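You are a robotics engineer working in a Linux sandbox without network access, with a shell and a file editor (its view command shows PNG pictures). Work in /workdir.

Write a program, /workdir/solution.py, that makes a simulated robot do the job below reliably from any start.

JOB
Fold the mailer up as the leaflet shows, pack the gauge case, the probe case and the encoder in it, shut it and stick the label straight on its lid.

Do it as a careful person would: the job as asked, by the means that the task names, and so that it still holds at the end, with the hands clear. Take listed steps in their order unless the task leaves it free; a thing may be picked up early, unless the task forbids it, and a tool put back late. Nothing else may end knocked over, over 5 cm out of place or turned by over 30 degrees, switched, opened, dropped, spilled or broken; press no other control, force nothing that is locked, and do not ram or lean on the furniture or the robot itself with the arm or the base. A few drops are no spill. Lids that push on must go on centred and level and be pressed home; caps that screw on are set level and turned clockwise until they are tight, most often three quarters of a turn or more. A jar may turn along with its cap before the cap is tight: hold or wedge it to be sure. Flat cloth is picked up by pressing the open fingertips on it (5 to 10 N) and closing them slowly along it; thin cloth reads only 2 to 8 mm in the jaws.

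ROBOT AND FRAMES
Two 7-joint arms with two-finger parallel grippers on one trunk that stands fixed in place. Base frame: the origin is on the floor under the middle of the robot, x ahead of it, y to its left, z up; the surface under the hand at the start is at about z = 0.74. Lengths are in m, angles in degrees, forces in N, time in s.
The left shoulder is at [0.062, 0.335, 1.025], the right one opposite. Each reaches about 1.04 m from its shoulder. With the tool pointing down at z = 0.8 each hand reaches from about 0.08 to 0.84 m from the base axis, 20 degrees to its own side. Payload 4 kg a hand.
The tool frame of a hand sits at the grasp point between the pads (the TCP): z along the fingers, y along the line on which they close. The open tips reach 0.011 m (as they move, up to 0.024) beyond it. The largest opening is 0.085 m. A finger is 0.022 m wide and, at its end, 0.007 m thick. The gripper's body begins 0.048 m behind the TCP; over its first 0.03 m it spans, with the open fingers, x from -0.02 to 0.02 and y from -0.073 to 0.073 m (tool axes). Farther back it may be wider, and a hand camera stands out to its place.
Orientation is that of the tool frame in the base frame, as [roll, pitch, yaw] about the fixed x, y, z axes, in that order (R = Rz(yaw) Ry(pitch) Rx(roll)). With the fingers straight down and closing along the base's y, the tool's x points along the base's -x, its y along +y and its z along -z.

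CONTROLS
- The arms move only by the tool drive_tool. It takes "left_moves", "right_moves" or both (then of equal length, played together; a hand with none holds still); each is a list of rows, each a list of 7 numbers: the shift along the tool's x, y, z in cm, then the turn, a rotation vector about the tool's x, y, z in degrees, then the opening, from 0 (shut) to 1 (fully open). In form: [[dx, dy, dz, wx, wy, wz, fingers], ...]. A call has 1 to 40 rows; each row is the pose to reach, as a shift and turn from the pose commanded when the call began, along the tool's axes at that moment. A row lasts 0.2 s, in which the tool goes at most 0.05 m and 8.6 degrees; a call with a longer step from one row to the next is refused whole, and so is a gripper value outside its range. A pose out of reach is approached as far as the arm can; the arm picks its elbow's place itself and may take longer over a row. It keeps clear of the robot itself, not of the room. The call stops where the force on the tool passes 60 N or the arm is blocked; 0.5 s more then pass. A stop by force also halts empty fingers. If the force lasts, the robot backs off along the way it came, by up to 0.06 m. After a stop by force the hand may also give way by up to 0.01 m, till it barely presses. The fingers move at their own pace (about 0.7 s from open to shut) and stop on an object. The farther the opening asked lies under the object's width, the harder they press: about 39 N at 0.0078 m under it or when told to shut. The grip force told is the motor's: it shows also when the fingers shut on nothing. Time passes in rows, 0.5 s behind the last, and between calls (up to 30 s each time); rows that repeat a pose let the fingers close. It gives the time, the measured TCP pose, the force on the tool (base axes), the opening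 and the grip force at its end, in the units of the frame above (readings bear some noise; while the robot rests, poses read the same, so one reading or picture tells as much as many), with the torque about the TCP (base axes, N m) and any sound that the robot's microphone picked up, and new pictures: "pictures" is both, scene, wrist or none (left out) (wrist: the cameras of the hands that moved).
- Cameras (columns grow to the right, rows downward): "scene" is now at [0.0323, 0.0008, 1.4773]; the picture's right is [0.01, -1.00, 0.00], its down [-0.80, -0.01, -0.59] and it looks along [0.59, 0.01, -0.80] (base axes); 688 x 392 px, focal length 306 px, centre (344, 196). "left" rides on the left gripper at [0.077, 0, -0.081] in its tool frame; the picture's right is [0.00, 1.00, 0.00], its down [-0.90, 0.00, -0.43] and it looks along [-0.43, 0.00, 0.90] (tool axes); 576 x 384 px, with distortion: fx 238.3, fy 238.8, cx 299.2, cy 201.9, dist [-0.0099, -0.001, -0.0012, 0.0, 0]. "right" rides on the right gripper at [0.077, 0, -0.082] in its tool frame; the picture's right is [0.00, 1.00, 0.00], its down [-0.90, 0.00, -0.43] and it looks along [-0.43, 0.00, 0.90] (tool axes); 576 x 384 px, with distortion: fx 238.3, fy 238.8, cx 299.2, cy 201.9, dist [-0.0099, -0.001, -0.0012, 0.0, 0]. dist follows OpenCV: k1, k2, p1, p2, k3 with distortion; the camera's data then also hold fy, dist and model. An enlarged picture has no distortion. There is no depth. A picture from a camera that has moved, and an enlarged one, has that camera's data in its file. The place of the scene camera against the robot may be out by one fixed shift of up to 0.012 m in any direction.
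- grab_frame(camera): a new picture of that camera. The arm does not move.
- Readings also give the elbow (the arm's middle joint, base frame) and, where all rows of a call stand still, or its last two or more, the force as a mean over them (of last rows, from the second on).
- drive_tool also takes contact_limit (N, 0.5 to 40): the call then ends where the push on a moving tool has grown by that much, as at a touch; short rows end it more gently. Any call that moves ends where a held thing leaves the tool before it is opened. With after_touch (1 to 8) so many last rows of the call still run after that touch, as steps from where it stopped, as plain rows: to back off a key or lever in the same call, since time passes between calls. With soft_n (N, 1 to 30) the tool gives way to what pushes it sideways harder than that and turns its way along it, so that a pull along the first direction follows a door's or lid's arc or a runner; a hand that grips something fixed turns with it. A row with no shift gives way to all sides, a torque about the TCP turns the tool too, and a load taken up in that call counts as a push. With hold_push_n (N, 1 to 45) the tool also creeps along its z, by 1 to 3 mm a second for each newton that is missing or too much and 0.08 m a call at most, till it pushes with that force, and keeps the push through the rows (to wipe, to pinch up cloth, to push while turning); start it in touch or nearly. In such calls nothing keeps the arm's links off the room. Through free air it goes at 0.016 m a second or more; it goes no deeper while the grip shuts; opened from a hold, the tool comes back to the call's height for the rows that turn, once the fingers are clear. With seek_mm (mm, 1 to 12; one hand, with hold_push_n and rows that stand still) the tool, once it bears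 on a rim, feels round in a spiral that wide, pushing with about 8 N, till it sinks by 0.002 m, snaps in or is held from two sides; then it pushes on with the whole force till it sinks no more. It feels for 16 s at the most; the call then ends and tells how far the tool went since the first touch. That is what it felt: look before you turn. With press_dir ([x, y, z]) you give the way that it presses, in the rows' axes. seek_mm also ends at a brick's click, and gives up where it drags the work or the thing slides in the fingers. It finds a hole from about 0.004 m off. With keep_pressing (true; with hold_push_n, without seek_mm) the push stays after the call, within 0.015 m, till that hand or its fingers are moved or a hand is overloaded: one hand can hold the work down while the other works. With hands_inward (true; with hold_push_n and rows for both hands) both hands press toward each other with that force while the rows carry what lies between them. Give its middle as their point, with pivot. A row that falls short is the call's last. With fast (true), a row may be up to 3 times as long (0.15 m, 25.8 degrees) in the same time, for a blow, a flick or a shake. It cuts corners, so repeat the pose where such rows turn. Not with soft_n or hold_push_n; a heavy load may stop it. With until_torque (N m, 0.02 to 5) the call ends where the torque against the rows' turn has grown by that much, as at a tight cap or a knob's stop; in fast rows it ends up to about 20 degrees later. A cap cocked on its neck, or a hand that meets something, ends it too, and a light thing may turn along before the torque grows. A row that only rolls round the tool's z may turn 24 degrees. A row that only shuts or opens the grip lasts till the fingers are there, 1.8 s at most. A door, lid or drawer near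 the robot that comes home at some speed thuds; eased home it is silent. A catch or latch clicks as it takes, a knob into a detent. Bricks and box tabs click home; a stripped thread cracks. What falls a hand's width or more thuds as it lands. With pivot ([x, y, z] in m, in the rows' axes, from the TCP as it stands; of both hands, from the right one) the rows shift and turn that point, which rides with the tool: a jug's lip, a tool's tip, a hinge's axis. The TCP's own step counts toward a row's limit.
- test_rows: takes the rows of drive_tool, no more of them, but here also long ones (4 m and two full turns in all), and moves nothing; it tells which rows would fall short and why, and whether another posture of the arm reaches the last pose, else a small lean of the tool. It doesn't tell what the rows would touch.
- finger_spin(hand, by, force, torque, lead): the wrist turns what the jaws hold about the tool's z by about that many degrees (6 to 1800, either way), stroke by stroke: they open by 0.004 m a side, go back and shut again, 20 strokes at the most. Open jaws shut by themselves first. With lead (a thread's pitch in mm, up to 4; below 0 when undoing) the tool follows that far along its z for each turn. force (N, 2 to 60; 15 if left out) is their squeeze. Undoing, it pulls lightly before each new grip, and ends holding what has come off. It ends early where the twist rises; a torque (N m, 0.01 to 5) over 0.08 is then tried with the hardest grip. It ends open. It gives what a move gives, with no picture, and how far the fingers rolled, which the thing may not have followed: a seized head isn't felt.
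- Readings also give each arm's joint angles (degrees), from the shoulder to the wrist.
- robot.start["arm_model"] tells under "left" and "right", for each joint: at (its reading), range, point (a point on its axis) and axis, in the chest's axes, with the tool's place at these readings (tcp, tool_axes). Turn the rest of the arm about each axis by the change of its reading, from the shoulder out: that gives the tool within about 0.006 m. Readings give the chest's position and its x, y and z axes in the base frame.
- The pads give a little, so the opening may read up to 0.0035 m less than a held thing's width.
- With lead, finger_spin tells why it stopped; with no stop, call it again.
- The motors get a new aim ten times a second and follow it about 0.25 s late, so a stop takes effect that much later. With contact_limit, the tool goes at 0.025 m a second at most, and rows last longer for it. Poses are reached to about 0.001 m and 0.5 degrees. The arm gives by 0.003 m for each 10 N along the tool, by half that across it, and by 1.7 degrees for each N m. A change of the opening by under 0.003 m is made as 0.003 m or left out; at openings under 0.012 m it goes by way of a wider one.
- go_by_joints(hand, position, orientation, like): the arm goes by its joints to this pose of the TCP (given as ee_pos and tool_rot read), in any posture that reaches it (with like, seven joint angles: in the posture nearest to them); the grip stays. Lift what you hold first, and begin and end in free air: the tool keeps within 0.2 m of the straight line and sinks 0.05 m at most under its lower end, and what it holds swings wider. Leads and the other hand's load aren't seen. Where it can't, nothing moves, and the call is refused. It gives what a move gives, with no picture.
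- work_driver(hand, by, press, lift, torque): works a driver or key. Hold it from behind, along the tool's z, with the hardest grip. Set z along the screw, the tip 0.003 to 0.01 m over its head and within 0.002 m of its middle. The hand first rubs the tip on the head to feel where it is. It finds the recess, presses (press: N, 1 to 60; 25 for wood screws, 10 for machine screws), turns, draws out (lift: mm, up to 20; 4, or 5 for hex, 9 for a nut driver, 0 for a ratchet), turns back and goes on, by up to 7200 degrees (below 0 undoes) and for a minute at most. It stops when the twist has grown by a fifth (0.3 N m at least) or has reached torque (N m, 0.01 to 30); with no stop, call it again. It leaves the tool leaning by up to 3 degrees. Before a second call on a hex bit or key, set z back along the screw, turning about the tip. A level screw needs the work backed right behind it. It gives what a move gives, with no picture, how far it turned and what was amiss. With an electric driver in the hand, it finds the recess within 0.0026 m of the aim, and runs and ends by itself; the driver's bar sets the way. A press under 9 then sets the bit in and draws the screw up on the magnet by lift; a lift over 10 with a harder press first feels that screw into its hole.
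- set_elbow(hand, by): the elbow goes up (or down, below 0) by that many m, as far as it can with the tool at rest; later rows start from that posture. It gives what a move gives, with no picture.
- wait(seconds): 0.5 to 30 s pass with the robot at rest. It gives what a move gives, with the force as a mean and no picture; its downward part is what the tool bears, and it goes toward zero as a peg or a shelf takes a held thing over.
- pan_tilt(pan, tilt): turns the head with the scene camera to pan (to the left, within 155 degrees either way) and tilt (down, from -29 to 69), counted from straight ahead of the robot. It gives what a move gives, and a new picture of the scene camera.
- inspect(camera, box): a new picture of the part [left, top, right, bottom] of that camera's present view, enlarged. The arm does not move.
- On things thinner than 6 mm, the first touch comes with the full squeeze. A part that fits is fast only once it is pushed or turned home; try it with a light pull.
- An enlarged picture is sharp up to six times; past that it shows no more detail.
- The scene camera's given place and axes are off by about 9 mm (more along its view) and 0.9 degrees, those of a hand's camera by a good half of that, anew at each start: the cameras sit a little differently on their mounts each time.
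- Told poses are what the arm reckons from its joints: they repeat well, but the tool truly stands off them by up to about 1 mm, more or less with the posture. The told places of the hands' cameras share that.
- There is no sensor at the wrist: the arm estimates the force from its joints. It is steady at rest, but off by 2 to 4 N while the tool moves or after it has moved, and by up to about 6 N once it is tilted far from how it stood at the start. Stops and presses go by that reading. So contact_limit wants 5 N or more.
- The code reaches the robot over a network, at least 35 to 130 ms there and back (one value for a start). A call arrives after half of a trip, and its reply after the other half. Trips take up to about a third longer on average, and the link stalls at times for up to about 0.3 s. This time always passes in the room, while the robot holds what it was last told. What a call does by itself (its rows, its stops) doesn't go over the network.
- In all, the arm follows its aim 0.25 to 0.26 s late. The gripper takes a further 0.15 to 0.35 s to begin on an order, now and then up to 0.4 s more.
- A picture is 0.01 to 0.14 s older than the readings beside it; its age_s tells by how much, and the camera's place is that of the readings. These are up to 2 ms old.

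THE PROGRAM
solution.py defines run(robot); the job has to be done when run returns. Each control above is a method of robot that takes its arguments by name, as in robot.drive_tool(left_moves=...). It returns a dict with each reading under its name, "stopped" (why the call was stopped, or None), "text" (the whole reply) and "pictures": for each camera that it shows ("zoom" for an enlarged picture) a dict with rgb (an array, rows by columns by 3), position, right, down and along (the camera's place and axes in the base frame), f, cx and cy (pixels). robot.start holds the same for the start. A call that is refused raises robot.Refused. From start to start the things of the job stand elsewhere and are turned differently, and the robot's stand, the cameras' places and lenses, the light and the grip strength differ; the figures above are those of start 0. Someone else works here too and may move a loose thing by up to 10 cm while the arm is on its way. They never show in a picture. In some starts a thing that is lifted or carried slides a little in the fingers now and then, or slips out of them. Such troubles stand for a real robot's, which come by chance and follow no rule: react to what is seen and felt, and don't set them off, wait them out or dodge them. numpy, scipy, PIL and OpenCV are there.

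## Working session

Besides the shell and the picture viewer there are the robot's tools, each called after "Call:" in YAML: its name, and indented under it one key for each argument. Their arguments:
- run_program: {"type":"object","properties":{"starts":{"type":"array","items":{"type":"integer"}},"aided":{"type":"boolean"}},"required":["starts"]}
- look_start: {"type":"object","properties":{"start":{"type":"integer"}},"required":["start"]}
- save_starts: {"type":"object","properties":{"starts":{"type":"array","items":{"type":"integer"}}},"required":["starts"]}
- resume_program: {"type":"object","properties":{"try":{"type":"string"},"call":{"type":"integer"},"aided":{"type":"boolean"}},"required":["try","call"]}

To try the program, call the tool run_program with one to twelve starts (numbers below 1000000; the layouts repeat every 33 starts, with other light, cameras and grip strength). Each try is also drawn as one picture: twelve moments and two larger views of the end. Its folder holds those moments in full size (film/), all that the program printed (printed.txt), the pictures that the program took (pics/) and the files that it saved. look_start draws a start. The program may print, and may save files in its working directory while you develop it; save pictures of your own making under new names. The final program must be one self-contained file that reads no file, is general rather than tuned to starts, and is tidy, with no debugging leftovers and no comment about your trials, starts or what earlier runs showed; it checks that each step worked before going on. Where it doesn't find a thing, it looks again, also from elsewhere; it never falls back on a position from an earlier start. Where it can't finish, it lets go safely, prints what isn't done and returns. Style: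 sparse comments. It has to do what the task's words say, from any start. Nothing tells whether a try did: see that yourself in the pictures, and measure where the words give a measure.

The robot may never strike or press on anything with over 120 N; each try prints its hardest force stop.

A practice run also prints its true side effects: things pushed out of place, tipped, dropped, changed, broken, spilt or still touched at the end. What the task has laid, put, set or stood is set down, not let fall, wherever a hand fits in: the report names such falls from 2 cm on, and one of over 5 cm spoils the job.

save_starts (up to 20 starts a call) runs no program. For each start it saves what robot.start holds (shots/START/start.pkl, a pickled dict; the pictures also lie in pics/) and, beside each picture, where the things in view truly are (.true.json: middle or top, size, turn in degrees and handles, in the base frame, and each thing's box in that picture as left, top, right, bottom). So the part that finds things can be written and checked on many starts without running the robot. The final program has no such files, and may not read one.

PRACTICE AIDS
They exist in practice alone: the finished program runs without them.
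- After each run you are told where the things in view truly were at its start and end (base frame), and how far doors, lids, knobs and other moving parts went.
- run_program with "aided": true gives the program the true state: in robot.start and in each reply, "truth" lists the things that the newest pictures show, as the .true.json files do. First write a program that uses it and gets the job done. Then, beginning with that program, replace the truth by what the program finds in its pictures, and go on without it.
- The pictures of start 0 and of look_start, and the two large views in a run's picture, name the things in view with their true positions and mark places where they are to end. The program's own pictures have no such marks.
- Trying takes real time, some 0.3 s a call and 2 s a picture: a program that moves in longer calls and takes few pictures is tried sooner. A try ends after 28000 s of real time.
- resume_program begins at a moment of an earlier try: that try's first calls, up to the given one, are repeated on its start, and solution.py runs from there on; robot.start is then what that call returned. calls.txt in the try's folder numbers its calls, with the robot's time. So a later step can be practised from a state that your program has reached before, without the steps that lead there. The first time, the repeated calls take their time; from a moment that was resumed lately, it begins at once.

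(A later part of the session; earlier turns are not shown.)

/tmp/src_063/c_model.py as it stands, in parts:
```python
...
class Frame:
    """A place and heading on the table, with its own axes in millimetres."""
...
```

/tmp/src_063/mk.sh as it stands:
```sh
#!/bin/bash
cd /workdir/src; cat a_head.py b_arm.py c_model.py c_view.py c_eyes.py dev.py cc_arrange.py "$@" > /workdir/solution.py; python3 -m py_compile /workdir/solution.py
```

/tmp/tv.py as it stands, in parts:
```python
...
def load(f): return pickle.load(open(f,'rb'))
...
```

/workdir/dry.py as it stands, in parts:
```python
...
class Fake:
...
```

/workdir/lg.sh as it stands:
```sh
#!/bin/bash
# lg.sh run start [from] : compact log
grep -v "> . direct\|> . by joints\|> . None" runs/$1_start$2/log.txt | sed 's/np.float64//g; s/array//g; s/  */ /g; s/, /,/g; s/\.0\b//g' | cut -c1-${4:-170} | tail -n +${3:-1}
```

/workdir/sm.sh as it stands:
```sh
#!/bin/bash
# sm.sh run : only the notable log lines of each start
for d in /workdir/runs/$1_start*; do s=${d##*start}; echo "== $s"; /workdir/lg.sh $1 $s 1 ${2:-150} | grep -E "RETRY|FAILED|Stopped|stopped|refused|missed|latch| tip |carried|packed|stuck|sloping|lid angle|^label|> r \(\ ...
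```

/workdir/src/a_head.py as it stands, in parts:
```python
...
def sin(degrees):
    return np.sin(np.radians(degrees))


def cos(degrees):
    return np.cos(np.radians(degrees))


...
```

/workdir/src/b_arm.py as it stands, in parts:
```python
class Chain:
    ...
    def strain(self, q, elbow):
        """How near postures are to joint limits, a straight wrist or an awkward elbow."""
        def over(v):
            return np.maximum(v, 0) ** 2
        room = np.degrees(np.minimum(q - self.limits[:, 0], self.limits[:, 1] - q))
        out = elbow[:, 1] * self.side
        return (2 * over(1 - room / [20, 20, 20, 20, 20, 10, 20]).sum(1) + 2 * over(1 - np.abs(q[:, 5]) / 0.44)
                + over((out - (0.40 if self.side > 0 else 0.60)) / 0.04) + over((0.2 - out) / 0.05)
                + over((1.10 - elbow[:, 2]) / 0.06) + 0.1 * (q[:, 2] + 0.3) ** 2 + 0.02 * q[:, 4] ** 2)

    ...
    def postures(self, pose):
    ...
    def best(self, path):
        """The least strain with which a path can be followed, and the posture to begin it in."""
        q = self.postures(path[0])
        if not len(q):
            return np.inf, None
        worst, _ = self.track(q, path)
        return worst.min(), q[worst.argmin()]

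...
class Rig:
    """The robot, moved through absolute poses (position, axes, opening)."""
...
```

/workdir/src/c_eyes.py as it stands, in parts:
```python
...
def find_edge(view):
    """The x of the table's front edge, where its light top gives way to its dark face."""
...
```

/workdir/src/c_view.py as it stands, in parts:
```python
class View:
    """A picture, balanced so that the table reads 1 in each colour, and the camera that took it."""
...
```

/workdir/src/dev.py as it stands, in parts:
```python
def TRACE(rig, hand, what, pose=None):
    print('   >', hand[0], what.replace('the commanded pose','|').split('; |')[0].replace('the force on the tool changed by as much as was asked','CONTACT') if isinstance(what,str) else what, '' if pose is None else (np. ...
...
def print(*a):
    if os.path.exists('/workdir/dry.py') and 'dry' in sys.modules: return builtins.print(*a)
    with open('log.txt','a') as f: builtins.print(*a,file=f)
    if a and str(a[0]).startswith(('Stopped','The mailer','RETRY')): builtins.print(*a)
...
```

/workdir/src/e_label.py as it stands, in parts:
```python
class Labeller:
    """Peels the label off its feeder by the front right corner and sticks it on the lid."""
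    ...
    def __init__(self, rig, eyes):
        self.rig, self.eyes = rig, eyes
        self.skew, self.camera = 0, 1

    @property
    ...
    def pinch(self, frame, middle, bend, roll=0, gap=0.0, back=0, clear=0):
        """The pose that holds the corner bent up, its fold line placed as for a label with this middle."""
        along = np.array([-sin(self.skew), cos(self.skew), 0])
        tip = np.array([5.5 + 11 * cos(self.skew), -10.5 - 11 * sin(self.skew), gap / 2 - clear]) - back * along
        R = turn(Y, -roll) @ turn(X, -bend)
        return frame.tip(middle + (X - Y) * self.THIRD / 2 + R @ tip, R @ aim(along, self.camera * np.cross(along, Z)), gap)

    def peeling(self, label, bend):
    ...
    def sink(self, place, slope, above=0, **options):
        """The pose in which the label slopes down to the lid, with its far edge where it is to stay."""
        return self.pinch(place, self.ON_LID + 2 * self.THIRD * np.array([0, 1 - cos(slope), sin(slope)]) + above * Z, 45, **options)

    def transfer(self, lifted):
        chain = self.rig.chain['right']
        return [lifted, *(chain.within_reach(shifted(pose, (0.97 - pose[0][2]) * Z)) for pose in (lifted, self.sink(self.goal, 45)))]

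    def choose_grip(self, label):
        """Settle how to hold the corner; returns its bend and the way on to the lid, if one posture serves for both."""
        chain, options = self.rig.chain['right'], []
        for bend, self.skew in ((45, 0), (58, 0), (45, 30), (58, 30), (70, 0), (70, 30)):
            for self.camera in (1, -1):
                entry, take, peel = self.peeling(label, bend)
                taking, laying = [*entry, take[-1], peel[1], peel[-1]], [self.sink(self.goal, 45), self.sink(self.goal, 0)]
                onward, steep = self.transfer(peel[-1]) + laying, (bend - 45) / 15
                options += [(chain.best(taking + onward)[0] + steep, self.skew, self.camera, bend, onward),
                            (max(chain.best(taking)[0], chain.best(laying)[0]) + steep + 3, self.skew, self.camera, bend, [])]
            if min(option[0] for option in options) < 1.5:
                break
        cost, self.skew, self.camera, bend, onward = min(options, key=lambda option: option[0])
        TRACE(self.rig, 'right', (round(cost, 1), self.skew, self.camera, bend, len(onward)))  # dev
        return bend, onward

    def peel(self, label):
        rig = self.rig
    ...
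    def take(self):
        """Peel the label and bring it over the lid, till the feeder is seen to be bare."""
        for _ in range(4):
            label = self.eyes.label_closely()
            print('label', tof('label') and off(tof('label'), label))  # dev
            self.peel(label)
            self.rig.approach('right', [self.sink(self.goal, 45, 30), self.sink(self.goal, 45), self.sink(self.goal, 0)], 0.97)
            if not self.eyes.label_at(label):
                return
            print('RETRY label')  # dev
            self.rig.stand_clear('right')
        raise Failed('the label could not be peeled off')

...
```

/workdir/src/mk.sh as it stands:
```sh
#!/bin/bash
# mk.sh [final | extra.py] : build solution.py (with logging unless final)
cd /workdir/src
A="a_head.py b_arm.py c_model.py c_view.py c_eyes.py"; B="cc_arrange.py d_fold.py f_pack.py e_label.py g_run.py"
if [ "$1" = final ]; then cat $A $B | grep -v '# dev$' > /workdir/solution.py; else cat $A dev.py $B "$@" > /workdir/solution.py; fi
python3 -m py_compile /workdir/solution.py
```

Call:
run_program:
  starts: [0,1,2,3,5,8]
  aided: true

```text
start 0: the program ran to its end; ended at 1014 s after 456 calls; force stops 0; side effects: none; picture: runs/065_start0/film.png
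truly, at the start (base frame, m): mailer middle [0.544, 0.034, 0.741], turned -117.0 degrees; gauge case middle [0.463, 0.451, 0.748], turned -179.0 degrees; mailer inside top [0.548, 0.032, 0.743], turned -117.0 degrees; probe case middle [0.443, 0.255, 0.748], turned 62.0 degrees; encoder middle [0.748, 0.432, 0.748], turned 147.0 degrees; label middle [0.566, -0.411, 0.815], turned -100.0 degrees; mailer right back ear middle [0.575, -0.133, 0.741], turned to 0.0 degrees (shut 90.0, open 0.0); mailer right wall top middle [0.46, -0.133, 0.741], turned to 0.0 degrees (shut 90.0, open 0.0); mailer right outer wall middle [0.478, -0.096, 0.741], turned to -0.0 degrees (shut 90.0, open 0.0); mailer right inner wall middle [0.442, -0.169, 0.741], turned to 0.0 degrees (shut 90.0, open 0.0); mailer right lid wing middle [0.672, -0.171, 0.741], turned to 0.0 degrees (shut 90.0, open 0.0); mailer right front ear middle [0.392, -0.04, 0.741], turned to -0.0 degrees (shut 90.0, open 0.0); mailer back wall middle [0.637, -0.013, 0.741], turned to -0.0 degrees (shut 90.0, open 0.0); mailer left inner wall middle [0.647, 0.237, 0.741], turned to 0.0 degrees (shut 90.0, open 0.0); mailer left front ear middle [0.514, 0.201, 0.741], turned to -0.0 degrees (shut 90.0, open 0.0); mailer left wall top middle [0.629, 0.201, 0.741], turned to 0.0 degrees (shut 90.0, open 0.0)
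truly, at the end (base frame, m): label middle [0.49, 0.019, 0.816], turned -91.0 degrees; mailer left wall top middle [0.494, 0.145, 0.817], turned to 78.8 degrees (shut 90.0, open 0.0); label feeder middle [0.599, -0.417, 0.777], turned -100.0 degrees; mailer left outer wall middle [0.494, 0.148, 0.779], turned to 89.7 degrees (shut 90.0, open 0.0); mailer left inner wall middle [0.494, 0.141, 0.781], turned to 100.5 degrees (shut 90.0, open 0.0); mailer right wall top middle [0.49, -0.065, 0.817], turned to 84.7 degrees (shut 90.0, open 0.0); mailer lid middle [0.493, 0.04, 0.814], turned to 91.0 degrees (shut 90.0, open 0.0); mailer right outer wall middle [0.49, -0.069, 0.779], turned to 89.7 degrees (shut 90.0, open 0.0); mailer right lid wing middle [0.491, -0.057, 0.786], turned to 91.0 degrees (shut 90.0, open 0.0); mailer right inner wall middle [0.49, -0.061, 0.78], turned to 94.7 degrees (shut 90.0, open 0.0)
truly, parts that move: mailer right back ear turns from 90 (shut) to 0 (open) degrees: 0 at the start, -78.9 to 165.8 on the way, 89.6 at the end; mailer right wall top turns from 90 (shut) to 0 (open) degrees: 0 at the start, 0 to 87.1 on the way, 84.7 at the end; mailer right outer wall turns from 90 (shut) to 0 (open) degrees: -0 at the start, -0 to 90.8 on the way, 89.7 at the end; mailer right inner wall turns from 90 (shut) to 0 (open) degrees: 0 at the start, -0.1 to 121.5 on the way, 94.7 at the end; mailer right lid wing turns from 90 (shut) to 0 (open) degrees: 0 at the start, -0.4 to 172 on the way, 91 at the end; mailer right front ear turns from 90 (shut) to 0 (open) degrees: -0 at the start, -77.4 to 168.3 on the way, 89.6 at the end; mailer back wall turns from 90 (shut) to 0 (open) degrees: -0 at the start, -0 to 161.9 on the way, 91 at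 the end; mailer left inner wall turns from 90 (shut) to 0 (open) degrees: 0 at the start, 0 to 123.3 on the way, 100.5 at the end
The mailer is folded, packed, shut and labelled.

start 1: the program ran to its end; ended at 953 s after 425 calls; force stops 0; side effects: none; picture: runs/065_start1/film.png
truly, at the start (base frame, m): mailer middle [0.485, 0.015, 0.741], turned -103.0 degrees; gauge case middle [0.587, 0.337, 0.748], turned -172.0 degrees; mailer inside top [0.489, 0.014, 0.743], turned -103.0 degrees; probe case middle [0.864, 0.309, 0.748], turned 111.0 degrees; encoder middle [0.798, 0.15, 0.748], turned -101.0 degrees; label middle [0.653, -0.362, 0.815], turned -65.0 degrees; mailer left inner wall middle [0.534, 0.237, 0.741], turned to 0.0 degrees (shut 90.0, open 0.0); mailer left wall top middle [0.526, 0.198, 0.741], turned to 0.0 degrees (shut 90.0, open 0.0); mailer left outer wall middle [0.517, 0.158, 0.741], turned to -0.0 degrees (shut 90.0, open 0.0); mailer left front ear middle [0.414, 0.169, 0.741], turned to -0.0 degrees (shut 90.0, open 0.0); mailer right back ear middle [0.556, -0.139, 0.741], turned to 0.0 degrees (shut 90.0, open 0.0); mailer right wall top middle [0.444, -0.167, 0.741], turned to 0.0 degrees (shut 90.0, open 0.0); mailer right inner wall middle [0.436, -0.207, 0.741], turned to 0.0 degrees (shut 90.0, open 0.0); mailer right outer wall middle [0.453, -0.127, 0.741], turned to -0.0 degrees (shut 90.0, open 0.0); mailer left back ear middle [0.615, 0.125, 0.741], turned to 0.0 degrees (shut 90.0, open 0.0); mailer right lid wing middle [0.66, -0.152, 0.741], turned to 0.0 degrees (shut 90.0, open 0.0)
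truly, at the end (base frame, m): label middle [0.473, 0.01, 0.816], turned -93.0 degrees; mailer left wall top middle [0.484, 0.136, 0.817], turned to 79.1 degrees (shut 90.0, open 0.0); mailer left inner wall middle [0.484, 0.132, 0.781], turned to 100.3 degrees (shut 90.0, open 0.0); mailer right wall top middle [0.473, -0.074, 0.817], turned to 79.7 degrees (shut 90.0, open 0.0); label feeder middle [0.683, -0.348, 0.777], turned -65.0 degrees; mailer right outer wall middle [0.472, -0.077, 0.779], turned to 89.7 degrees (shut 90.0, open 0.0); mailer right lid wing middle [0.474, -0.065, 0.786], turned to 91.8 degrees (shut 90.0, open 0.0); mailer right inner wall middle [0.473, -0.07, 0.781], turned to 99.7 degrees (shut 90.0, open 0.0); mailer lid middle [0.479, 0.031, 0.814], turned to 91.1 degrees (shut 90.0, open 0.0)
truly, parts that move: mailer left inner wall turns from 90 (shut) to 0 (open) degrees: 0 at the start, -0.1 to 122.8 on the way, 100.3 at the end; mailer left wall top turns from 90 (shut) to 0 (open) degrees: 0 at the start, 0 to 80.9 on the way, 79.1 at the end; mailer left outer wall turns from 90 (shut) to 0 (open) degrees: -0 at the start, -0 to 90.4 on the way, 89.7 at the end; mailer left front ear turns from 90 (shut) to 0 (open) degrees: -0 at the start, -77.5 to 170.3 on the way, 89.6 at the end; mailer right back ear turns from 90 (shut) to 0 (open) degrees: 0 at the start, -78.5 to 165.5 on the way, 89.6 at the end; mailer right wall top turns from 90 (shut) to 0 (open) degrees: 0 at the start, 0 to 81.7 on the way, 79.7 at the end; mailer right inner wall turns from 90 (shut) to 0 (open) degrees: 0 at the start, -0.1 to 123.1 on the way, 99.7 at the end; mailer right outer wall turns from 90 (shut) to 0 (open) degrees: -0 at the start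, -0 to 90.4 on the way, 89.7 at the end
The mailer is folded, packed, shut and labelled.

start 2: the program ran to its end; ended at 976 s after 429 calls; force stops 0; side effects: none; picture: runs/065_start2/film.png
truly, at the start (base frame, m): mailer middle [0.49, 0.131, 0.741], turned -103.0 degrees; gauge case middle [0.695, 0.289, 0.748], turned -147.0 degrees; mailer inside top [0.494, 0.13, 0.743], turned -103.0 degrees; probe case middle [0.843, 0.319, 0.748], turned 131.0 degrees; encoder middle [0.711, 0.498, 0.748], turned 82.0 degrees; label middle [0.774, -0.35, 0.815], turned -125.0 degrees; mailer right back ear middle [0.56, -0.024, 0.741], turned to 0.0 degrees (shut 90.0, open 0.0); mailer right inner wall middle [0.44, -0.091, 0.741], turned to 0.0 degrees (shut 90.0, open 0.0); mailer left inner wall middle [0.54, 0.352, 0.741], turned to 0.0 degrees (shut 90.0, open 0.0); mailer right wall top middle [0.449, -0.051, 0.741], turned to 0.0 degrees (shut 90.0, open 0.0); mailer right outer wall middle [0.458, -0.012, 0.741], turned to -0.0 degrees (shut 90.0, open 0.0); mailer left wall top middle [0.531, 0.313, 0.741], turned to 0.0 degrees (shut 90.0, open 0.0); mailer right lid wing middle [0.664, -0.037, 0.741], turned to 0.0 degrees (shut 90.0, open 0.0); mailer left outer wall middle [0.522, 0.273, 0.741], turned to -0.0 degrees (shut 90.0, open 0.0); mailer left front ear middle [0.42, 0.285, 0.741], turned to -0.0 degrees (shut 90.0, open 0.0); mailer left back ear middle [0.62, 0.24, 0.741], turned to 0.0 degrees (shut 90.0, open 0.0)
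truly, at the end (base frame, m): label middle [0.496, 0.016, 0.816], turned -92.0 degrees; mailer left wall top middle [0.499, 0.143, 0.817], turned to 78.3 degrees (shut 90.0, open 0.0); mailer left inner wall middle [0.499, 0.139, 0.781], turned to 101.0 degrees (shut 90.0, open 0.0); mailer right wall top middle [0.494, -0.067, 0.817], turned to 85.4 degrees (shut 90.0, open 0.0); mailer lid middle [0.497, 0.038, 0.814], turned to 91.3 degrees (shut 90.0, open 0.0); mailer right outer wall middle [0.494, -0.071, 0.779], turned to 89.7 degrees (shut 90.0, open 0.0); mailer right inner wall middle [0.494, -0.064, 0.78], turned to 94.1 degrees (shut 90.0, open 0.0)
truly, parts that move: mailer right back ear turns from 90 (shut) to 0 (open) degrees: 0 at the start, -78.8 to 164.9 on the way, 89.6 at the end; mailer right inner wall turns from 90 (shut) to 0 (open) degrees: 0 at the start, -0.1 to 116.3 on the way, 94.1 at the end; mailer left inner wall turns from 90 (shut) to 0 (open) degrees: 0 at the start, 0 to 123.6 on the way, 101 at the end; mailer right wall top turns from 90 (shut) to 0 (open) degrees: 0 at the start, 0 to 87.8 on the way, 85.4 at the end; mailer right outer wall turns from 90 (shut) to 0 (open) degrees: -0 at the start, -0 to 90.3 on the way, 89.7 at the end; mailer left wall top turns from 90 (shut) to 0 (open) degrees: 0 at the start, 0 to 81.2 on the way, 78.3 at the end; mailer right lid wing turns from 90 (shut) to 0 (open) degrees: 0 at the start, 0 to 172 on the way, 91.5 at the end; mailer left outer wall turns from 90 (shut) to 0 (open) degrees: -0 at the start, -0 to 90.4 on the way, 89.7 at the end
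The mailer is folded, packed, shut and labelled.

start 3: the program ran to its end; ended at 978 s after 430 calls; force stops 0; side effects: none; picture: runs/065_start3/film.png
truly, at the start (base frame, m): mailer middle [0.467, -0.065, 0.741], turned -121.0 degrees; gauge case middle [0.476, 0.337, 0.748], turned 158.0 degrees; mailer inside top [0.47, -0.067, 0.743], turned -121.0 degrees; probe case middle [0.779, 0.094, 0.748], turned 108.0 degrees; encoder middle [0.603, 0.234, 0.748], turned 127.0 degrees; label middle [0.473, -0.495, 0.815], turned -93.0 degrees; mailer back wall middle [0.556, -0.118, 0.741], turned to -0.0 degrees (shut 90.0, open 0.0); mailer right back ear middle [0.486, -0.233, 0.741], turned to 0.0 degrees (shut 90.0, open 0.0); mailer right outer wall middle [0.392, -0.19, 0.741], turned to -0.0 degrees (shut 90.0, open 0.0); mailer right lid wing middle [0.581, -0.278, 0.741], turned to 0.0 degrees (shut 90.0, open 0.0); mailer lid middle [0.644, -0.17, 0.741], turned to -0.0 degrees (shut 90.0, open 0.0); mailer right wall top middle [0.371, -0.225, 0.741], turned to 0.0 degrees (shut 90.0, open 0.0); mailer left front ear middle [0.447, 0.104, 0.741], turned to -0.0 degrees (shut 90.0, open 0.0); mailer right inner wall middle [0.351, -0.26, 0.741], turned to 0.0 degrees (shut 90.0, open 0.0); mailer left back ear middle [0.624, -0.001, 0.741], turned to 0.0 degrees (shut 90.0, open 0.0); mailer front wall middle [0.377, -0.012, 0.741], turned to 0.0 degrees (shut 90.0, open 0.0)
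truly, at the end (base frame, m): label middle [0.46, 0.012, 0.816], turned -89.0 degrees; label feeder middle [0.506, -0.496, 0.777], turned -93.0 degrees; mailer left wall top middle [0.459, 0.139, 0.817], turned to 77.9 degrees (shut 90.0, open 0.0); mailer left inner wall middle [0.459, 0.135, 0.781], turned to 101.4 degrees (shut 90.0, open 0.0); mailer right wall top middle [0.461, -0.072, 0.817], turned to 85.2 degrees (shut 90.0, open 0.0); mailer right outer wall middle [0.461, -0.075, 0.779], turned to 89.7 degrees (shut 90.0, open 0.0); mailer right inner wall middle [0.461, -0.068, 0.78], turned to 94.2 degrees (shut 90.0, open 0.0); mailer lid middle [0.461, 0.034, 0.814], turned to 91.1 degrees (shut 90.0, open 0.0)
truly, parts that move: mailer back wall turns from 90 (shut) to 0 (open) degrees: -0 at the start, -0 to 161.9 on the way, 90.9 at the end; mailer right back ear turns from 90 (shut) to 0 (open) degrees: 0 at the start, -78.8 to 165 on the way, 89.6 at the end; mailer right outer wall turns from 90 (shut) to 0 (open) degrees: -0 at the start, -0 to 90.6 on the way, 89.7 at the end; mailer right lid wing turns from 90 (shut) to 0 (open) degrees: 0 at the start, -0.2 to 172 on the way, 93 at the end; mailer lid turns from 90 (shut) to 0 (open) degrees: -0 at the start, -66 to 91.2 on the way, 91.1 at the end; mailer right wall top turns from 90 (shut) to 0 (open) degrees: 0 at the start, 0 to 87.8 on the way, 85.2 at the end; mailer left front ear turns from 90 (shut) to 0 (open) degrees: -0 at the start, -77.8 to 170.2 on the way, 89.6 at the end; mailer right inner wall turns from 90 (shut) to 0 (open) degrees: 0 at the start, -0.1 to 122.4 on the way, 94.2 at the end
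The mailer is folded, packed, shut and labelled.

start 5: the program ran to its end; ended at 925 s after 417 calls; force stops 0; side effects: none; picture: runs/065_start5/film.png
truly, at the start (base frame, m): mailer middle [0.579, 0.082, 0.741], turned -69.0 degrees; gauge case middle [0.547, 0.515, 0.748], turned -40.0 degrees; mailer inside top [0.583, 0.084, 0.743], turned -69.0 degrees; probe case middle [0.707, 0.519, 0.748], turned 115.0 degrees; encoder middle [0.825, 0.357, 0.748], turned -91.0 degrees; label middle [0.75, -0.313, 0.815], turned -66.0 degrees; mailer left inner wall middle [0.497, 0.294, 0.741], turned to 0.0 degrees (shut 90.0, open 0.0); mailer right front ear middle [0.533, -0.081, 0.741], turned to -0.0 degrees (shut 90.0, open 0.0); mailer left wall top middle [0.511, 0.256, 0.741], turned to 0.0 degrees (shut 90.0, open 0.0); mailer right outer wall middle [0.632, -0.054, 0.741], turned to -0.0 degrees (shut 90.0, open 0.0); mailer left outer wall middle [0.526, 0.218, 0.741], turned to -0.0 degrees (shut 90.0, open 0.0); mailer right wall top middle [0.647, -0.092, 0.741], turned to 0.0 degrees (shut 90.0, open 0.0); mailer right inner wall middle [0.662, -0.129, 0.741], turned to 0.0 degrees (shut 90.0, open 0.0); mailer left back ear middle [0.626, 0.245, 0.741], turned to 0.0 degrees (shut 90.0, open 0.0); mailer front wall middle [0.483, 0.044, 0.741], turned to 0.0 degrees (shut 90.0, open 0.0); mailer left front ear middle [0.435, 0.171, 0.741], turned to -0.0 degrees (shut 90.0, open 0.0)
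truly, at the end (base frame, m): label middle [0.497, 0.013, 0.816], turned -89.0 degrees; mailer left wall top middle [0.498, 0.14, 0.817], turned to 77.6 degrees (shut 90.0, open 0.0); mailer left inner wall middle [0.498, 0.137, 0.781], turned to 101.8 degrees (shut 90.0, open 0.0); mailer right wall top middle [0.501, -0.07, 0.817], turned to 80.0 degrees (shut 90.0, open 0.0); mailer right outer wall middle [0.501, -0.073, 0.779], turned to 89.7 degrees (shut 90.0, open 0.0); mailer lid middle [0.499, 0.035, 0.814], turned to 91.1 degrees (shut 90.0, open 0.0); mailer right inner wall middle [0.501, -0.066, 0.781], turned to 99.3 degrees (shut 90.0, open 0.0)
truly, parts that move: mailer left inner wall turns from 90 (shut) to 0 (open) degrees: 0 at the start, -0.1 to 123.4 on the way, 101.8 at the end; mailer right front ear turns from 90 (shut) to 0 (open) degrees: -0 at the start, -78.5 to 169.5 on the way, 89.6 at the end; mailer left wall top turns from 90 (shut) to 0 (open) degrees: 0 at the start, 0 to 80.4 on the way, 77.6 at the end; mailer right outer wall turns from 90 (shut) to 0 (open) degrees: -0 at the start, -0 to 90.4 on the way, 89.7 at the end; mailer left outer wall turns from 90 (shut) to 0 (open) degrees: -0 at the start, -0 to 90.4 on the way, 89.8 at the end; mailer right wall top turns from 90 (shut) to 0 (open) degrees: 0 at the start, 0 to 83.1 on the way, 80 at the end; mailer right inner wall turns from 90 (shut) to 0 (open) degrees: 0 at the start, -0.1 to 122.1 on the way, 99.3 at the end; mailer left back ear turns from 90 (shut) to 0 (open) degrees: 0 at the start, -78.8 to 169.1 on the way, 89.6 at the end
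The mailer is folded, packed, shut and labelled.

start 8: the program ran to its end; ended at 888 s after 378 calls; force stops 0; side effects: pk label is still touched; picture: runs/065_start8/film.png
truly, at the start (base frame, m): mailer middle [0.558, 0.203, 0.741], turned -139.0 degrees; gauge case middle [0.436, 0.497, 0.748], turned -153.0 degrees; mailer inside top [0.561, 0.2, 0.743], turned -139.0 degrees; probe case middle [0.655, 0.496, 0.748], turned -129.0 degrees; encoder middle [0.808, 0.408, 0.748], turned -92.0 degrees; label middle [0.455, -0.395, 0.815], turned -82.0 degrees; mailer right inner wall middle [0.388, 0.053, 0.741], turned to 0.0 degrees (shut 90.0, open 0.0); mailer left front ear middle [0.592, 0.369, 0.741], turned to -0.0 degrees (shut 90.0, open 0.0); mailer right wall top middle [0.418, 0.079, 0.741], turned to 0.0 degrees (shut 90.0, open 0.0); mailer right outer wall middle [0.449, 0.106, 0.741], turned to 0.0 degrees (shut 90.0, open 0.0); mailer right back ear middle [0.525, 0.036, 0.741], turned to 0.0 degrees (shut 90.0, open 0.0); mailer front wall middle [0.49, 0.281, 0.741], turned to 0.0 degrees (shut 90.0, open 0.0); mailer right front ear middle [0.389, 0.191, 0.741], turned to -0.0 degrees (shut 90.0, open 0.0); mailer left outer wall middle [0.668, 0.299, 0.741], turned to 0.0 degrees (shut 90.0, open 0.0); mailer left wall top middle [0.699, 0.326, 0.741], turned to 0.0 degrees (shut 90.0, open 0.0); mailer right lid wing middle [0.601, -0.036, 0.741], turned to 0.0 degrees (shut 90.0, open 0.0)
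truly, at the end (base frame, m): mailer middle [0.431, 0.041, 0.741], turned -90.0 degrees; label middle [0.398, -0.354, 1.032], turned -31.0 degrees; label feeder middle [0.488, -0.391, 0.777], turned -82.0 degrees; mailer left wall top middle [0.432, 0.146, 0.817], turned to 77.4 degrees (shut 90.0, open 0.0); mailer left outer wall middle [0.432, 0.15, 0.779], turned to 89.8 degrees (shut 90.0, open 0.0); mailer left lid wing middle [0.432, 0.137, 0.786], turned to 93.0 degrees (shut 90.0, open 0.0); mailer left inner wall middle [0.432, 0.143, 0.781], turned to 101.9 degrees (shut 90.0, open 0.0); mailer left front ear middle [0.395, 0.147, 0.778], turned to 89.6 degrees (shut 90.0, open 0.0); mailer right wall top middle [0.43, -0.064, 0.817], turned to 79.4 degrees (shut 90.0, open 0.0); mailer lid middle [0.431, 0.041, 0.814], turned to 90.9 degrees (shut 90.0, open 0.0); mailer right outer wall middle [0.43, -0.067, 0.779], turned to 89.7 degrees (shut 90.0, open 0.0); mailer right lid wing middle [0.431, -0.055, 0.786], turned to 91.2 degrees (shut 90.0, open 0.0); mailer right inner wall middle [0.43, -0.06, 0.781], turned to 100.0 degrees (shut 90.0, open 0.0); mailer right front ear middle [0.393, -0.064, 0.778], turned to 89.6 degrees (shut 90.0, open 0.0)
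truly, parts that move: mailer right inner wall turns from 90 (shut) to 0 (open) degrees: 0 at the start, 0 to 118 on the way, 100 at the end; mailer left front ear turns from 90 (shut) to 0 (open) degrees: -0 at the start, -77.8 to 169.1 on the way, 89.6 at the end; mailer right wall top turns from 90 (shut) to 0 (open) degrees: 0 at the start, 0 to 82.5 on the way, 79.4 at the end; mailer right outer wall turns from 90 (shut) to 0 (open) degrees: 0 at the start, -0.1 to 90.3 on the way, 89.7 at the end; mailer right back ear turns from 90 (shut) to 0 (open) degrees: 0 at the start, -78.8 to 167 on the way, 89.6 at the end; mailer front wall turns from 90 (shut) to 0 (open) degrees: 0 at the start, -0.1 to 161.5 on the way, 89.3 at the end; mailer right front ear turns from 90 (shut) to 0 (open) degrees: -0 at the start, -77.8 to 168.6 on the way, 89.6 at the end; mailer left outer wall turns from 90 (shut) to 0 (open) degrees: 0 at the start, -0.1 to 90.4 on the way, 89.8 at the end
Stopped: the right arm cannot reach its work. Not done: stick the label on.
```

```bash
cd /workdir; ./sm.sh 065 | sed 's/packed[^|]*|//g; s/carried[^|]*|//g; s/lid angle 90[^|]*|//; s/[a-z]* tip \([0-9.]*\)[^|]*|/\1/g; s/The mailer.*//; s/(.....\? hand)//g' | cut -c1-900; ./lg.sh 065 8 | tail -12; grep "> r" runs/065_start8/log.txt | tail -4
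```

```text
== 0
 19.3 36.7 22.6 latch 0 2 [106.8,1.8,5.1] 9.299999999999999 [-1. -7. 51.]| latch 0 2 [-107,1.3,5.4] 9.299999999999999 [-1. 4. 43.]|        label [-0.2,0.9,-0.2]| > r ((1.2),0,1,58,5) | sloping [-2.3,2.9,-0.3] [0.63] ([-0.2,4.8,99],(-0.1),19)| sloping [-0.4,0.2,0.3] [0.6] ([1.8,1.9,99],(0.9),19)| stuck [0.9,1.5,-0.6] [1] ([1.8,0.8,76],(-0.1),2)| 
== 1
 19.5 36.2 23.4 > r row 2 : the held thing left the tool ([0,2,4],[0,0,2])| latch 0 2 [105.1,0.5,5.6] 9.2 [ 0. -5. 45.]| > l row 2 : the held thing left the tool ([-0,-0,4],[0,-0,4])| latch 0 2 [-106.8,0.4,6] 9.2 [-4. 4. 50.]|       > r refused [ -12. 18. -27. 84. 8. 79. -108.] [ -38. 39. -84. 84. -142. -91. 44.] |  label [-0.6,0.6,-0.5]| > r ((2.1),0,1,45,5) | > r refused [-46. 8. -49. 117. -33. 19. -39.] [-54. 34. -96. 117. -96. -56. 8.] | sloping [-3,4.6,-0] [0.62] ([-1.7,3.4,98],(1.5),18)| sloping [-0.2,0.1,-0.1] [0.65] ([1.5,-0.4,99],(1.5),18)| stuck [1.5,-0.8,-0.9] [0.93] ([1,-4.4,76],(0.5),2)| 
== 2
 19.6 37.8 24 latch 0 2 [107.2,1,5.4] 9.1 [ -2. -11. 51.]| latch 0 2 [-105.1,1.6,5.5] 9.1 [-4. 0. 43.]| > l row 10 : the held thing left the tool ([3,1,0],[-2,-2,-1])|        label [-1.1,3.1,0.5]| > r ((0.1),0,1,45,5) | sloping [0.1,1.7,-0.5] [0.66] ([1.3,3.9,100],(-0.2),20)| stuck [1.6,1.7,-1.2] [1] ([2.4,1.7,76],(-0.6),2)| 
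== 3
 > r travel missed ([1,13,-6],[-2,-1,1])| 19.3 37.3 23.8 latch 0 2 [105.6,1.3,4.9] 9.299999999999999 [ 1. -3. 45.]| latch 0 2 [-107,1.8,5.8] 9.6 [-0. 4. 34.]|        label [-0.7,-0.4,0.1]| > r ((2.2),0,-1,70,5) | sloping [-0.2,1.8,-0.1] [0.61] ([0.3,1.3,98],(1.4),18)| stuck [0.5,4.1,-0.3] [1] ([-0.2,1.6,76],(0.7),2)| 
== 5
 > r travel missed ([1,-2,-2],[-3,-1,0])| 19.4 36.7 22.9 > r row 3 : the held thing left the tool ([0,1,4],[-1,-2,1])| latch 0 2 [106.6,1,5.9] 9.6 [-3. -5. 44.]| latch 0 2 [-108.6,0.3,5.7] 9.6 [-3. 6. 35.]|        label [-0,1.2,-0]| > r ((1.4),0,-1,45,5) | sloping [-2.1,2.3,0.3] [0.62] ([-1.4,3.6,99],(1.3),18)| sloping [0.5,0.4,-0.1] [0.6] ([1.6,1.5,99],(0.3),18)| stuck [1.7,-0.8,-0.6] [0.99] ([1.5,-1.7,76],(0.3),2)| 
== 8
 19 36.7 23.1 latch 0 2 [105.5,0.5,5.7] 9.2 [-0. -3. 51.]| latch 0 2 [-105.8,1.1,5.4] 9.2 [ 0. 1. 35.]| > r travel missed ([20,-1,-6],[2,-0,2])|        label [0.6,0.4,-0.2]| > r ((3.4),30,1,45,5) | FAILED ['run','take','approach']| Stopped: the right arm cannot reach its work. Not done: stick the label on.| 
 61 pack [((0.98),0)] e[0.1,-0.4,0.2] t784 [0.433,0.042] -91 liw=102 llw=93 lwt=78 rlw=91 tf=83
 62 lid [((0.74),15667)] e[-0.1,-0.9,-0.4] t815 [0.431,0.041] -90 liw=102 llw=93 lwt=77 lid=91 rlw=91 rwt=79 tf=89
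 lid angle 90 [((0.96),[0.4,0.5,0.1],[25385,25098,24464,23306])]
label [0.6,0.4,-0.2]
 > r ((3.4),30,1,45,5) 
 in g 40 [2,0,1] [32,-30,73] ([-1,0,75],0,0,[0.814,0.816])
 shut g 0.5 [1,1,5] [32,-29,88] ([-2,0,87],0,0,[0.814,0.84])
 peeled g 0.5 [1,2,2] [32,-29,197] ([0,-12,168],6,57,[0.864,0.952])
FAILED ['run','take','approach']
 q l[-16,20,-19,111,-36,55,-68] ey0.38 r[-95,38,-55,120,-33,44,2] ey-0.58
 failed t868 liw=102 llw=93 lwt=77 lid=91 riw=100 rlw=91 rwt=79 tf=89
Stopped: the right arm cannot reach its work. Not done: stick the label on.
   > r by joints 0.3 0.4 1.02 
   > r direct 0.2 1.02 
   > r (np.float64(3.4), 30, 1, 45, 5) 
   > r by joints 3.4 4.7 0.92 
```

```bash
cd /workdir; cat > /tmp/r8.py <<'E'
import sys; sys.path.insert(0,'/workdir')
import dry; from dry import *
r=Fake(8); rig=S.Rig(r)
class E: box=S.Frame(.4311,.0412,-90.4)
L=S.Labeller(rig,E); ch=rig.chain['right']
for L.skew in (0,30):
  for L.camera in (1,-1):
    for p in ([L.sink(L.goal,45,30),L.sink(L.goal,45),L.sink(L.goal,0)],[L.sink(L.goal,45),L.sink(L.goal,0)]):
        c,q=ch.best(p); print(L.skew,L.camera,len(ch.postures(p[0])),round(c,1),q is not None and np.degrees(q).round())
print(np.degrees(ch.limits).round())
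E
python3 /tmp/r8.py
```

```text
0 1 131 0.8 [ 23.  48. -70. 121. -87. -87. -49.]
0 1 130 0.7 [ 23.  56. -72. 123. -82. -93. -52.]
0 -1 131 0.8 [ 23.  47. -68. 122. -88. -85. 131.]
0 -1 131 0.8 [ 24.  53. -69. 123. -83. -90. 127.]
30 1 14 3.3 [ -5.  50. -77. 145. -48. -67. -59.]
30 1 0 inf False
30 -1 14 3.3 [ -5.  50. -77. 145. -48. -68. 121.]
30 -1 0 inf False
[[-175.  175.]
 [-126.  126.]
 [-175.  175.]
 [   2.  145.]
 [-175.  175.]
 [-117.  117.]
 [-175.  175.]]
```

```bash
cd /workdir; python3 - <<'E'
import sys; sys.path.insert(0,'/tmp'); from sub import sub
sub('b_arm.py',"""        return (2 * over(1 - room / [20, 20, 20, 20, 20, 10, 20]).sum(1) + 2 * over(1 - np.abs(q[:, 5]) / 0.44)
""","""        return ((2 * over(1 - room / [20, 20, 20, 20, 20, 10, 20]) + over(3 - room)).sum(1) + 2 * over(1 - np.abs(q[:, 5]) / 0.44)
""")
sub('e_label.py',"self.skew, self.camera = 0, 1\n","self.skew, self.camera, self.laying_bend = 0, 1, 45\n")
sub('e_label.py',"+ above * Z, 45, **options)","+ above * Z, self.laying_bend, **options)")
sub('e_label.py',"""        return self.pinch(place, self.ON_LID + 2 * self.THIRD * np.array([0, 1 - cos(slope), sin(slope)]) + above * Z, self.laying_bend, **options)
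""","""        middle = self.ON_LID + 2 * self.THIRD * np.array([0, 1 - cos(slope), sin(slope)]) + above * Z
        return self.pinch(place, middle, self.laying_bend, **options)

    def laying(self):
        return [self.sink(self.goal, 45, 30), self.sink(self.goal, 45), self.sink(self.goal, 0)]
""")
s=open('/workdir/src/e_label.py').read()
a=s.index("        chain, options = self.rig.chain['right'], []"); b=s.index("        return bend, onward")
s=s[:a]+"""        chain, options = self.rig.chain['right'], []
        for self.skew, self.camera in ((0, 1), (0, -1), (30, 1), (30, -1)):
            for self.laying_bend in (45, 52, 60):
                laying = chain.best(self.laying())[0]
                if laying < 1.5:
                    break
            for bend in (45, 58, 70):
                entry, take, peel = self.peeling(label, bend)
                taking, onward = [*entry, take[-1], peel[1], peel[-1]], self.transfer(peel[-1]) + self.laying()
                awkward, grip = (bend - 45) / 15 + self.skew / 30, (self.skew, self.camera, self.laying_bend)
                options += [(chain.best(taking + onward)[0] + awkward, grip, bend, onward),
                            (max(chain.best(taking)[0], laying) + awkward + 3, grip, bend, [])]
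        cost, (self.skew, self.camera, self.laying_bend), bend, onward = min(options, key=lambda option: option[0])
        TRACE(self.rig, 'right', (round(cost, 1), self.skew, self.camera, bend, self.laying_bend, len(onward)))  # dev
"""+s[b:]
s=s.replace("cost, (self.skew","cost, (self.skew").replace("[self.sink(self.goal, 45, 30), self.sink(self.goal, 45), self.sink(self.goal, 0)], 0.97)","self.laying(), 0.97)")
open('/workdir/src/e_label.py','w').write(s)
E
src/mk.sh; python3 - <<'E'
import sys; sys.path.insert(0,'/workdir')
import dry; from dry import *
import json,glob
for n in range(20):
    st=pickle.load(open(f'/workdir/shots/{n}/start.pkl','rb'))
    T={}
    for f in glob.glob(f'/workdir/shots/{n}/pics/*.true.json'):
        j=json.load(open(f)); j=j if isinstance(j,list) else j.get('things',j.get('truth'))
        T.update({t['name']:t for t in j})
    e=S.find_edge(S.View(st['pictures']['scene'],np.zeros(6)))
    print(n,round(e,3),*[(k[:3],round(T[k]['centre'][0]-e,2),round(T[k]['centre'][1],2),round(T[k]['yaw'])) for k in('label','mailer','gauge case','probe case','encoder') if k in T])
E
```

```text
0 0.364 ('lab', np.float64(0.2), -0.41, -100) ('mai', np.float64(0.18), 0.03, -117) ('gau', np.float64(0.1), 0.45, -179) ('pro', np.float64(0.08), 0.26, 62) ('enc', np.float64(0.38), 0.43, 147)
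1 0.362 ('lab', np.float64(0.29), -0.36, -65) ('mai', np.float64(0.12), 0.01, -103) ('gau', np.float64(0.23), 0.34, -172) ('pro', np.float64(0.5), 0.31, 111) ('enc', np.float64(0.44), 0.15, -101)
2 0.38 ('lab', np.float64(0.39), -0.35, -125) ('mai', np.float64(0.11), 0.13, -103) ('gau', np.float64(0.32), 0.29, -147) ('pro', np.float64(0.46), 0.32, 131) ('enc', np.float64(0.33), 0.5, 82)
3 0.324 ('lab', np.float64(0.15), -0.49, -93) ('mai', np.float64(0.14), -0.07, -121) ('gau', np.float64(0.15), 0.34, 158) ('pro', np.float64(0.46), 0.09, 108) ('enc', np.float64(0.28), 0.23, 127)
4 0.33 ('lab', np.float64(0.36), -0.25, -98) ('mai', np.float64(0.2), 0.15, -86) ('gau', np.float64(0.05), 0.36, 54) ('pro', np.float64(0.33), 0.41, -144) ('enc', np.float64(0.17), 0.58, -109)
5 0.422 ('lab', np.float64(0.33), -0.31, -66) ('mai', np.float64(0.16), 0.08, -69) ('gau', np.float64(0.13), 0.52, -40) ('pro', np.float64(0.29), 0.52, 115) ('enc', np.float64(0.4), 0.36, -91)
6 0.458 ('lab', np.float64(0.17), -0.37, -81) ('mai', np.float64(0.14), -0.05, -107) ('gau', np.float64(0.05), 0.3, -20) ('pro', np.float64(0.26), 0.47, -101) ('enc', np.float64(0.25), 0.33, 137)
7 0.386 ('lab', np.float64(0.37), -0.33, -83) ('mai', np.float64(0.11), -0.07, -94) ('gau', np.float64(0.23), 0.31, 23) ('pro', np.float64(0.39), 0.29, -19) ('enc', np.float64(0.44), 0.08, -120)
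8 0.328 ('lab', np.float64(0.13), -0.4, -82) ('mai', np.float64(0.23), 0.2, -139) ('gau', np.float64(0.11), 0.5, -153) ('pro', np.float64(0.33), 0.5, -129) ('enc', np.float64(0.48), 0.41, -92)Traceback (most recent call last):
  File "<stdin>", line 11, in <module>
TypeError: type NoneType doesn't define __round__ method
```

```bash
cd /workdir; python3 - <<'E'
import sys; sys.path.insert(0,'/workdir')
import dry; from dry import *
import json,glob
L={}
for n in range(20):
    st=pickle.load(open(f'/workdir/shots/{n}/start.pkl','rb'))
    T={}
    for f in glob.glob(f'/workdir/shots/{n}/pics/*.true.json'):
        j=json.load(open(f)); j=j if isinstance(j,list) else j.get('things',j.get('truth'))
        T.update({t['name']:t for t in j})
    e=S.find_edge(S.View(st['pictures']['scene'],np.zeros(6))) or .35
    if n>8: print(n,'%.3f'%e,*['%s %.2f %.2f %d|'%(k[:3],T[k]['centre'][0]-e,T[k]['centre'][1],T[k]['yaw']) for k in('label','mailer','gauge case','probe case','encoder') if k in T])
E
```

```text
9 0.350 lab 0.41 -0.34 -51| mai 0.19 0.01 -88| gau 0.22 0.41 -107| pro 0.35 0.26 -161| enc 0.51 0.19 159|
10 0.384 lab 0.36 -0.22 -106| mai 0.16 0.03 -70| gau 0.19 0.51 6| pro 0.43 0.38 40| enc 0.13 0.36 69|
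11 0.330 lab 0.33 -0.39 -108| mai 0.14 0.07 -100| gau 0.11 0.38 25| pro 0.33 0.32 -100| enc 0.51 0.21 -99|
12 0.432 lab 0.30 -0.37 -124| mai 0.16 -0.04 -92| gau 0.46 0.37 142| pro 0.20 0.32 30| enc 0.21 0.42 -170|
13 0.304 lab 0.28 -0.40 -53| mai 0.17 -0.01 -64| gau 0.14 0.48 77| pro 0.33 0.45 22| enc 0.39 0.29 3|
14 0.436 lab 0.20 -0.48 -116| mai 0.11 -0.09 -104| gau 0.16 0.27 98| pro 0.06 0.22 57| enc 0.11 0.37 132|
15 0.326 lab 0.39 -0.45 -96| mai 0.19 -0.15 -85| gau 0.15 0.31 88| pro 0.34 0.14 -4| enc 0.49 0.21 -171|
16 0.346 lab 0.23 -0.36 -126| mai 0.16 -0.05 -117| gau 0.27 0.35 144| pro 0.40 0.15 126| enc 0.15 0.23 138|
17 0.320 lab 0.19 -0.48 -125| mai 0.25 -0.12 30| gau 0.39 0.35 -38| pro 0.21 0.29 -167| enc 0.43 0.11 -154|
18 0.426 lab 0.31 -0.35 -114| mai 0.18 -0.11 -86| gau 0.27 0.35 99| pro 0.33 0.45 -8| enc 0.32 0.18 91|
19 0.366 lab 0.14 -0.38 -84| mai 0.20 -0.04 -95| gau 0.16 0.46 -55| pro 0.25 0.39 91| enc 0.35 0.24 -175|
```

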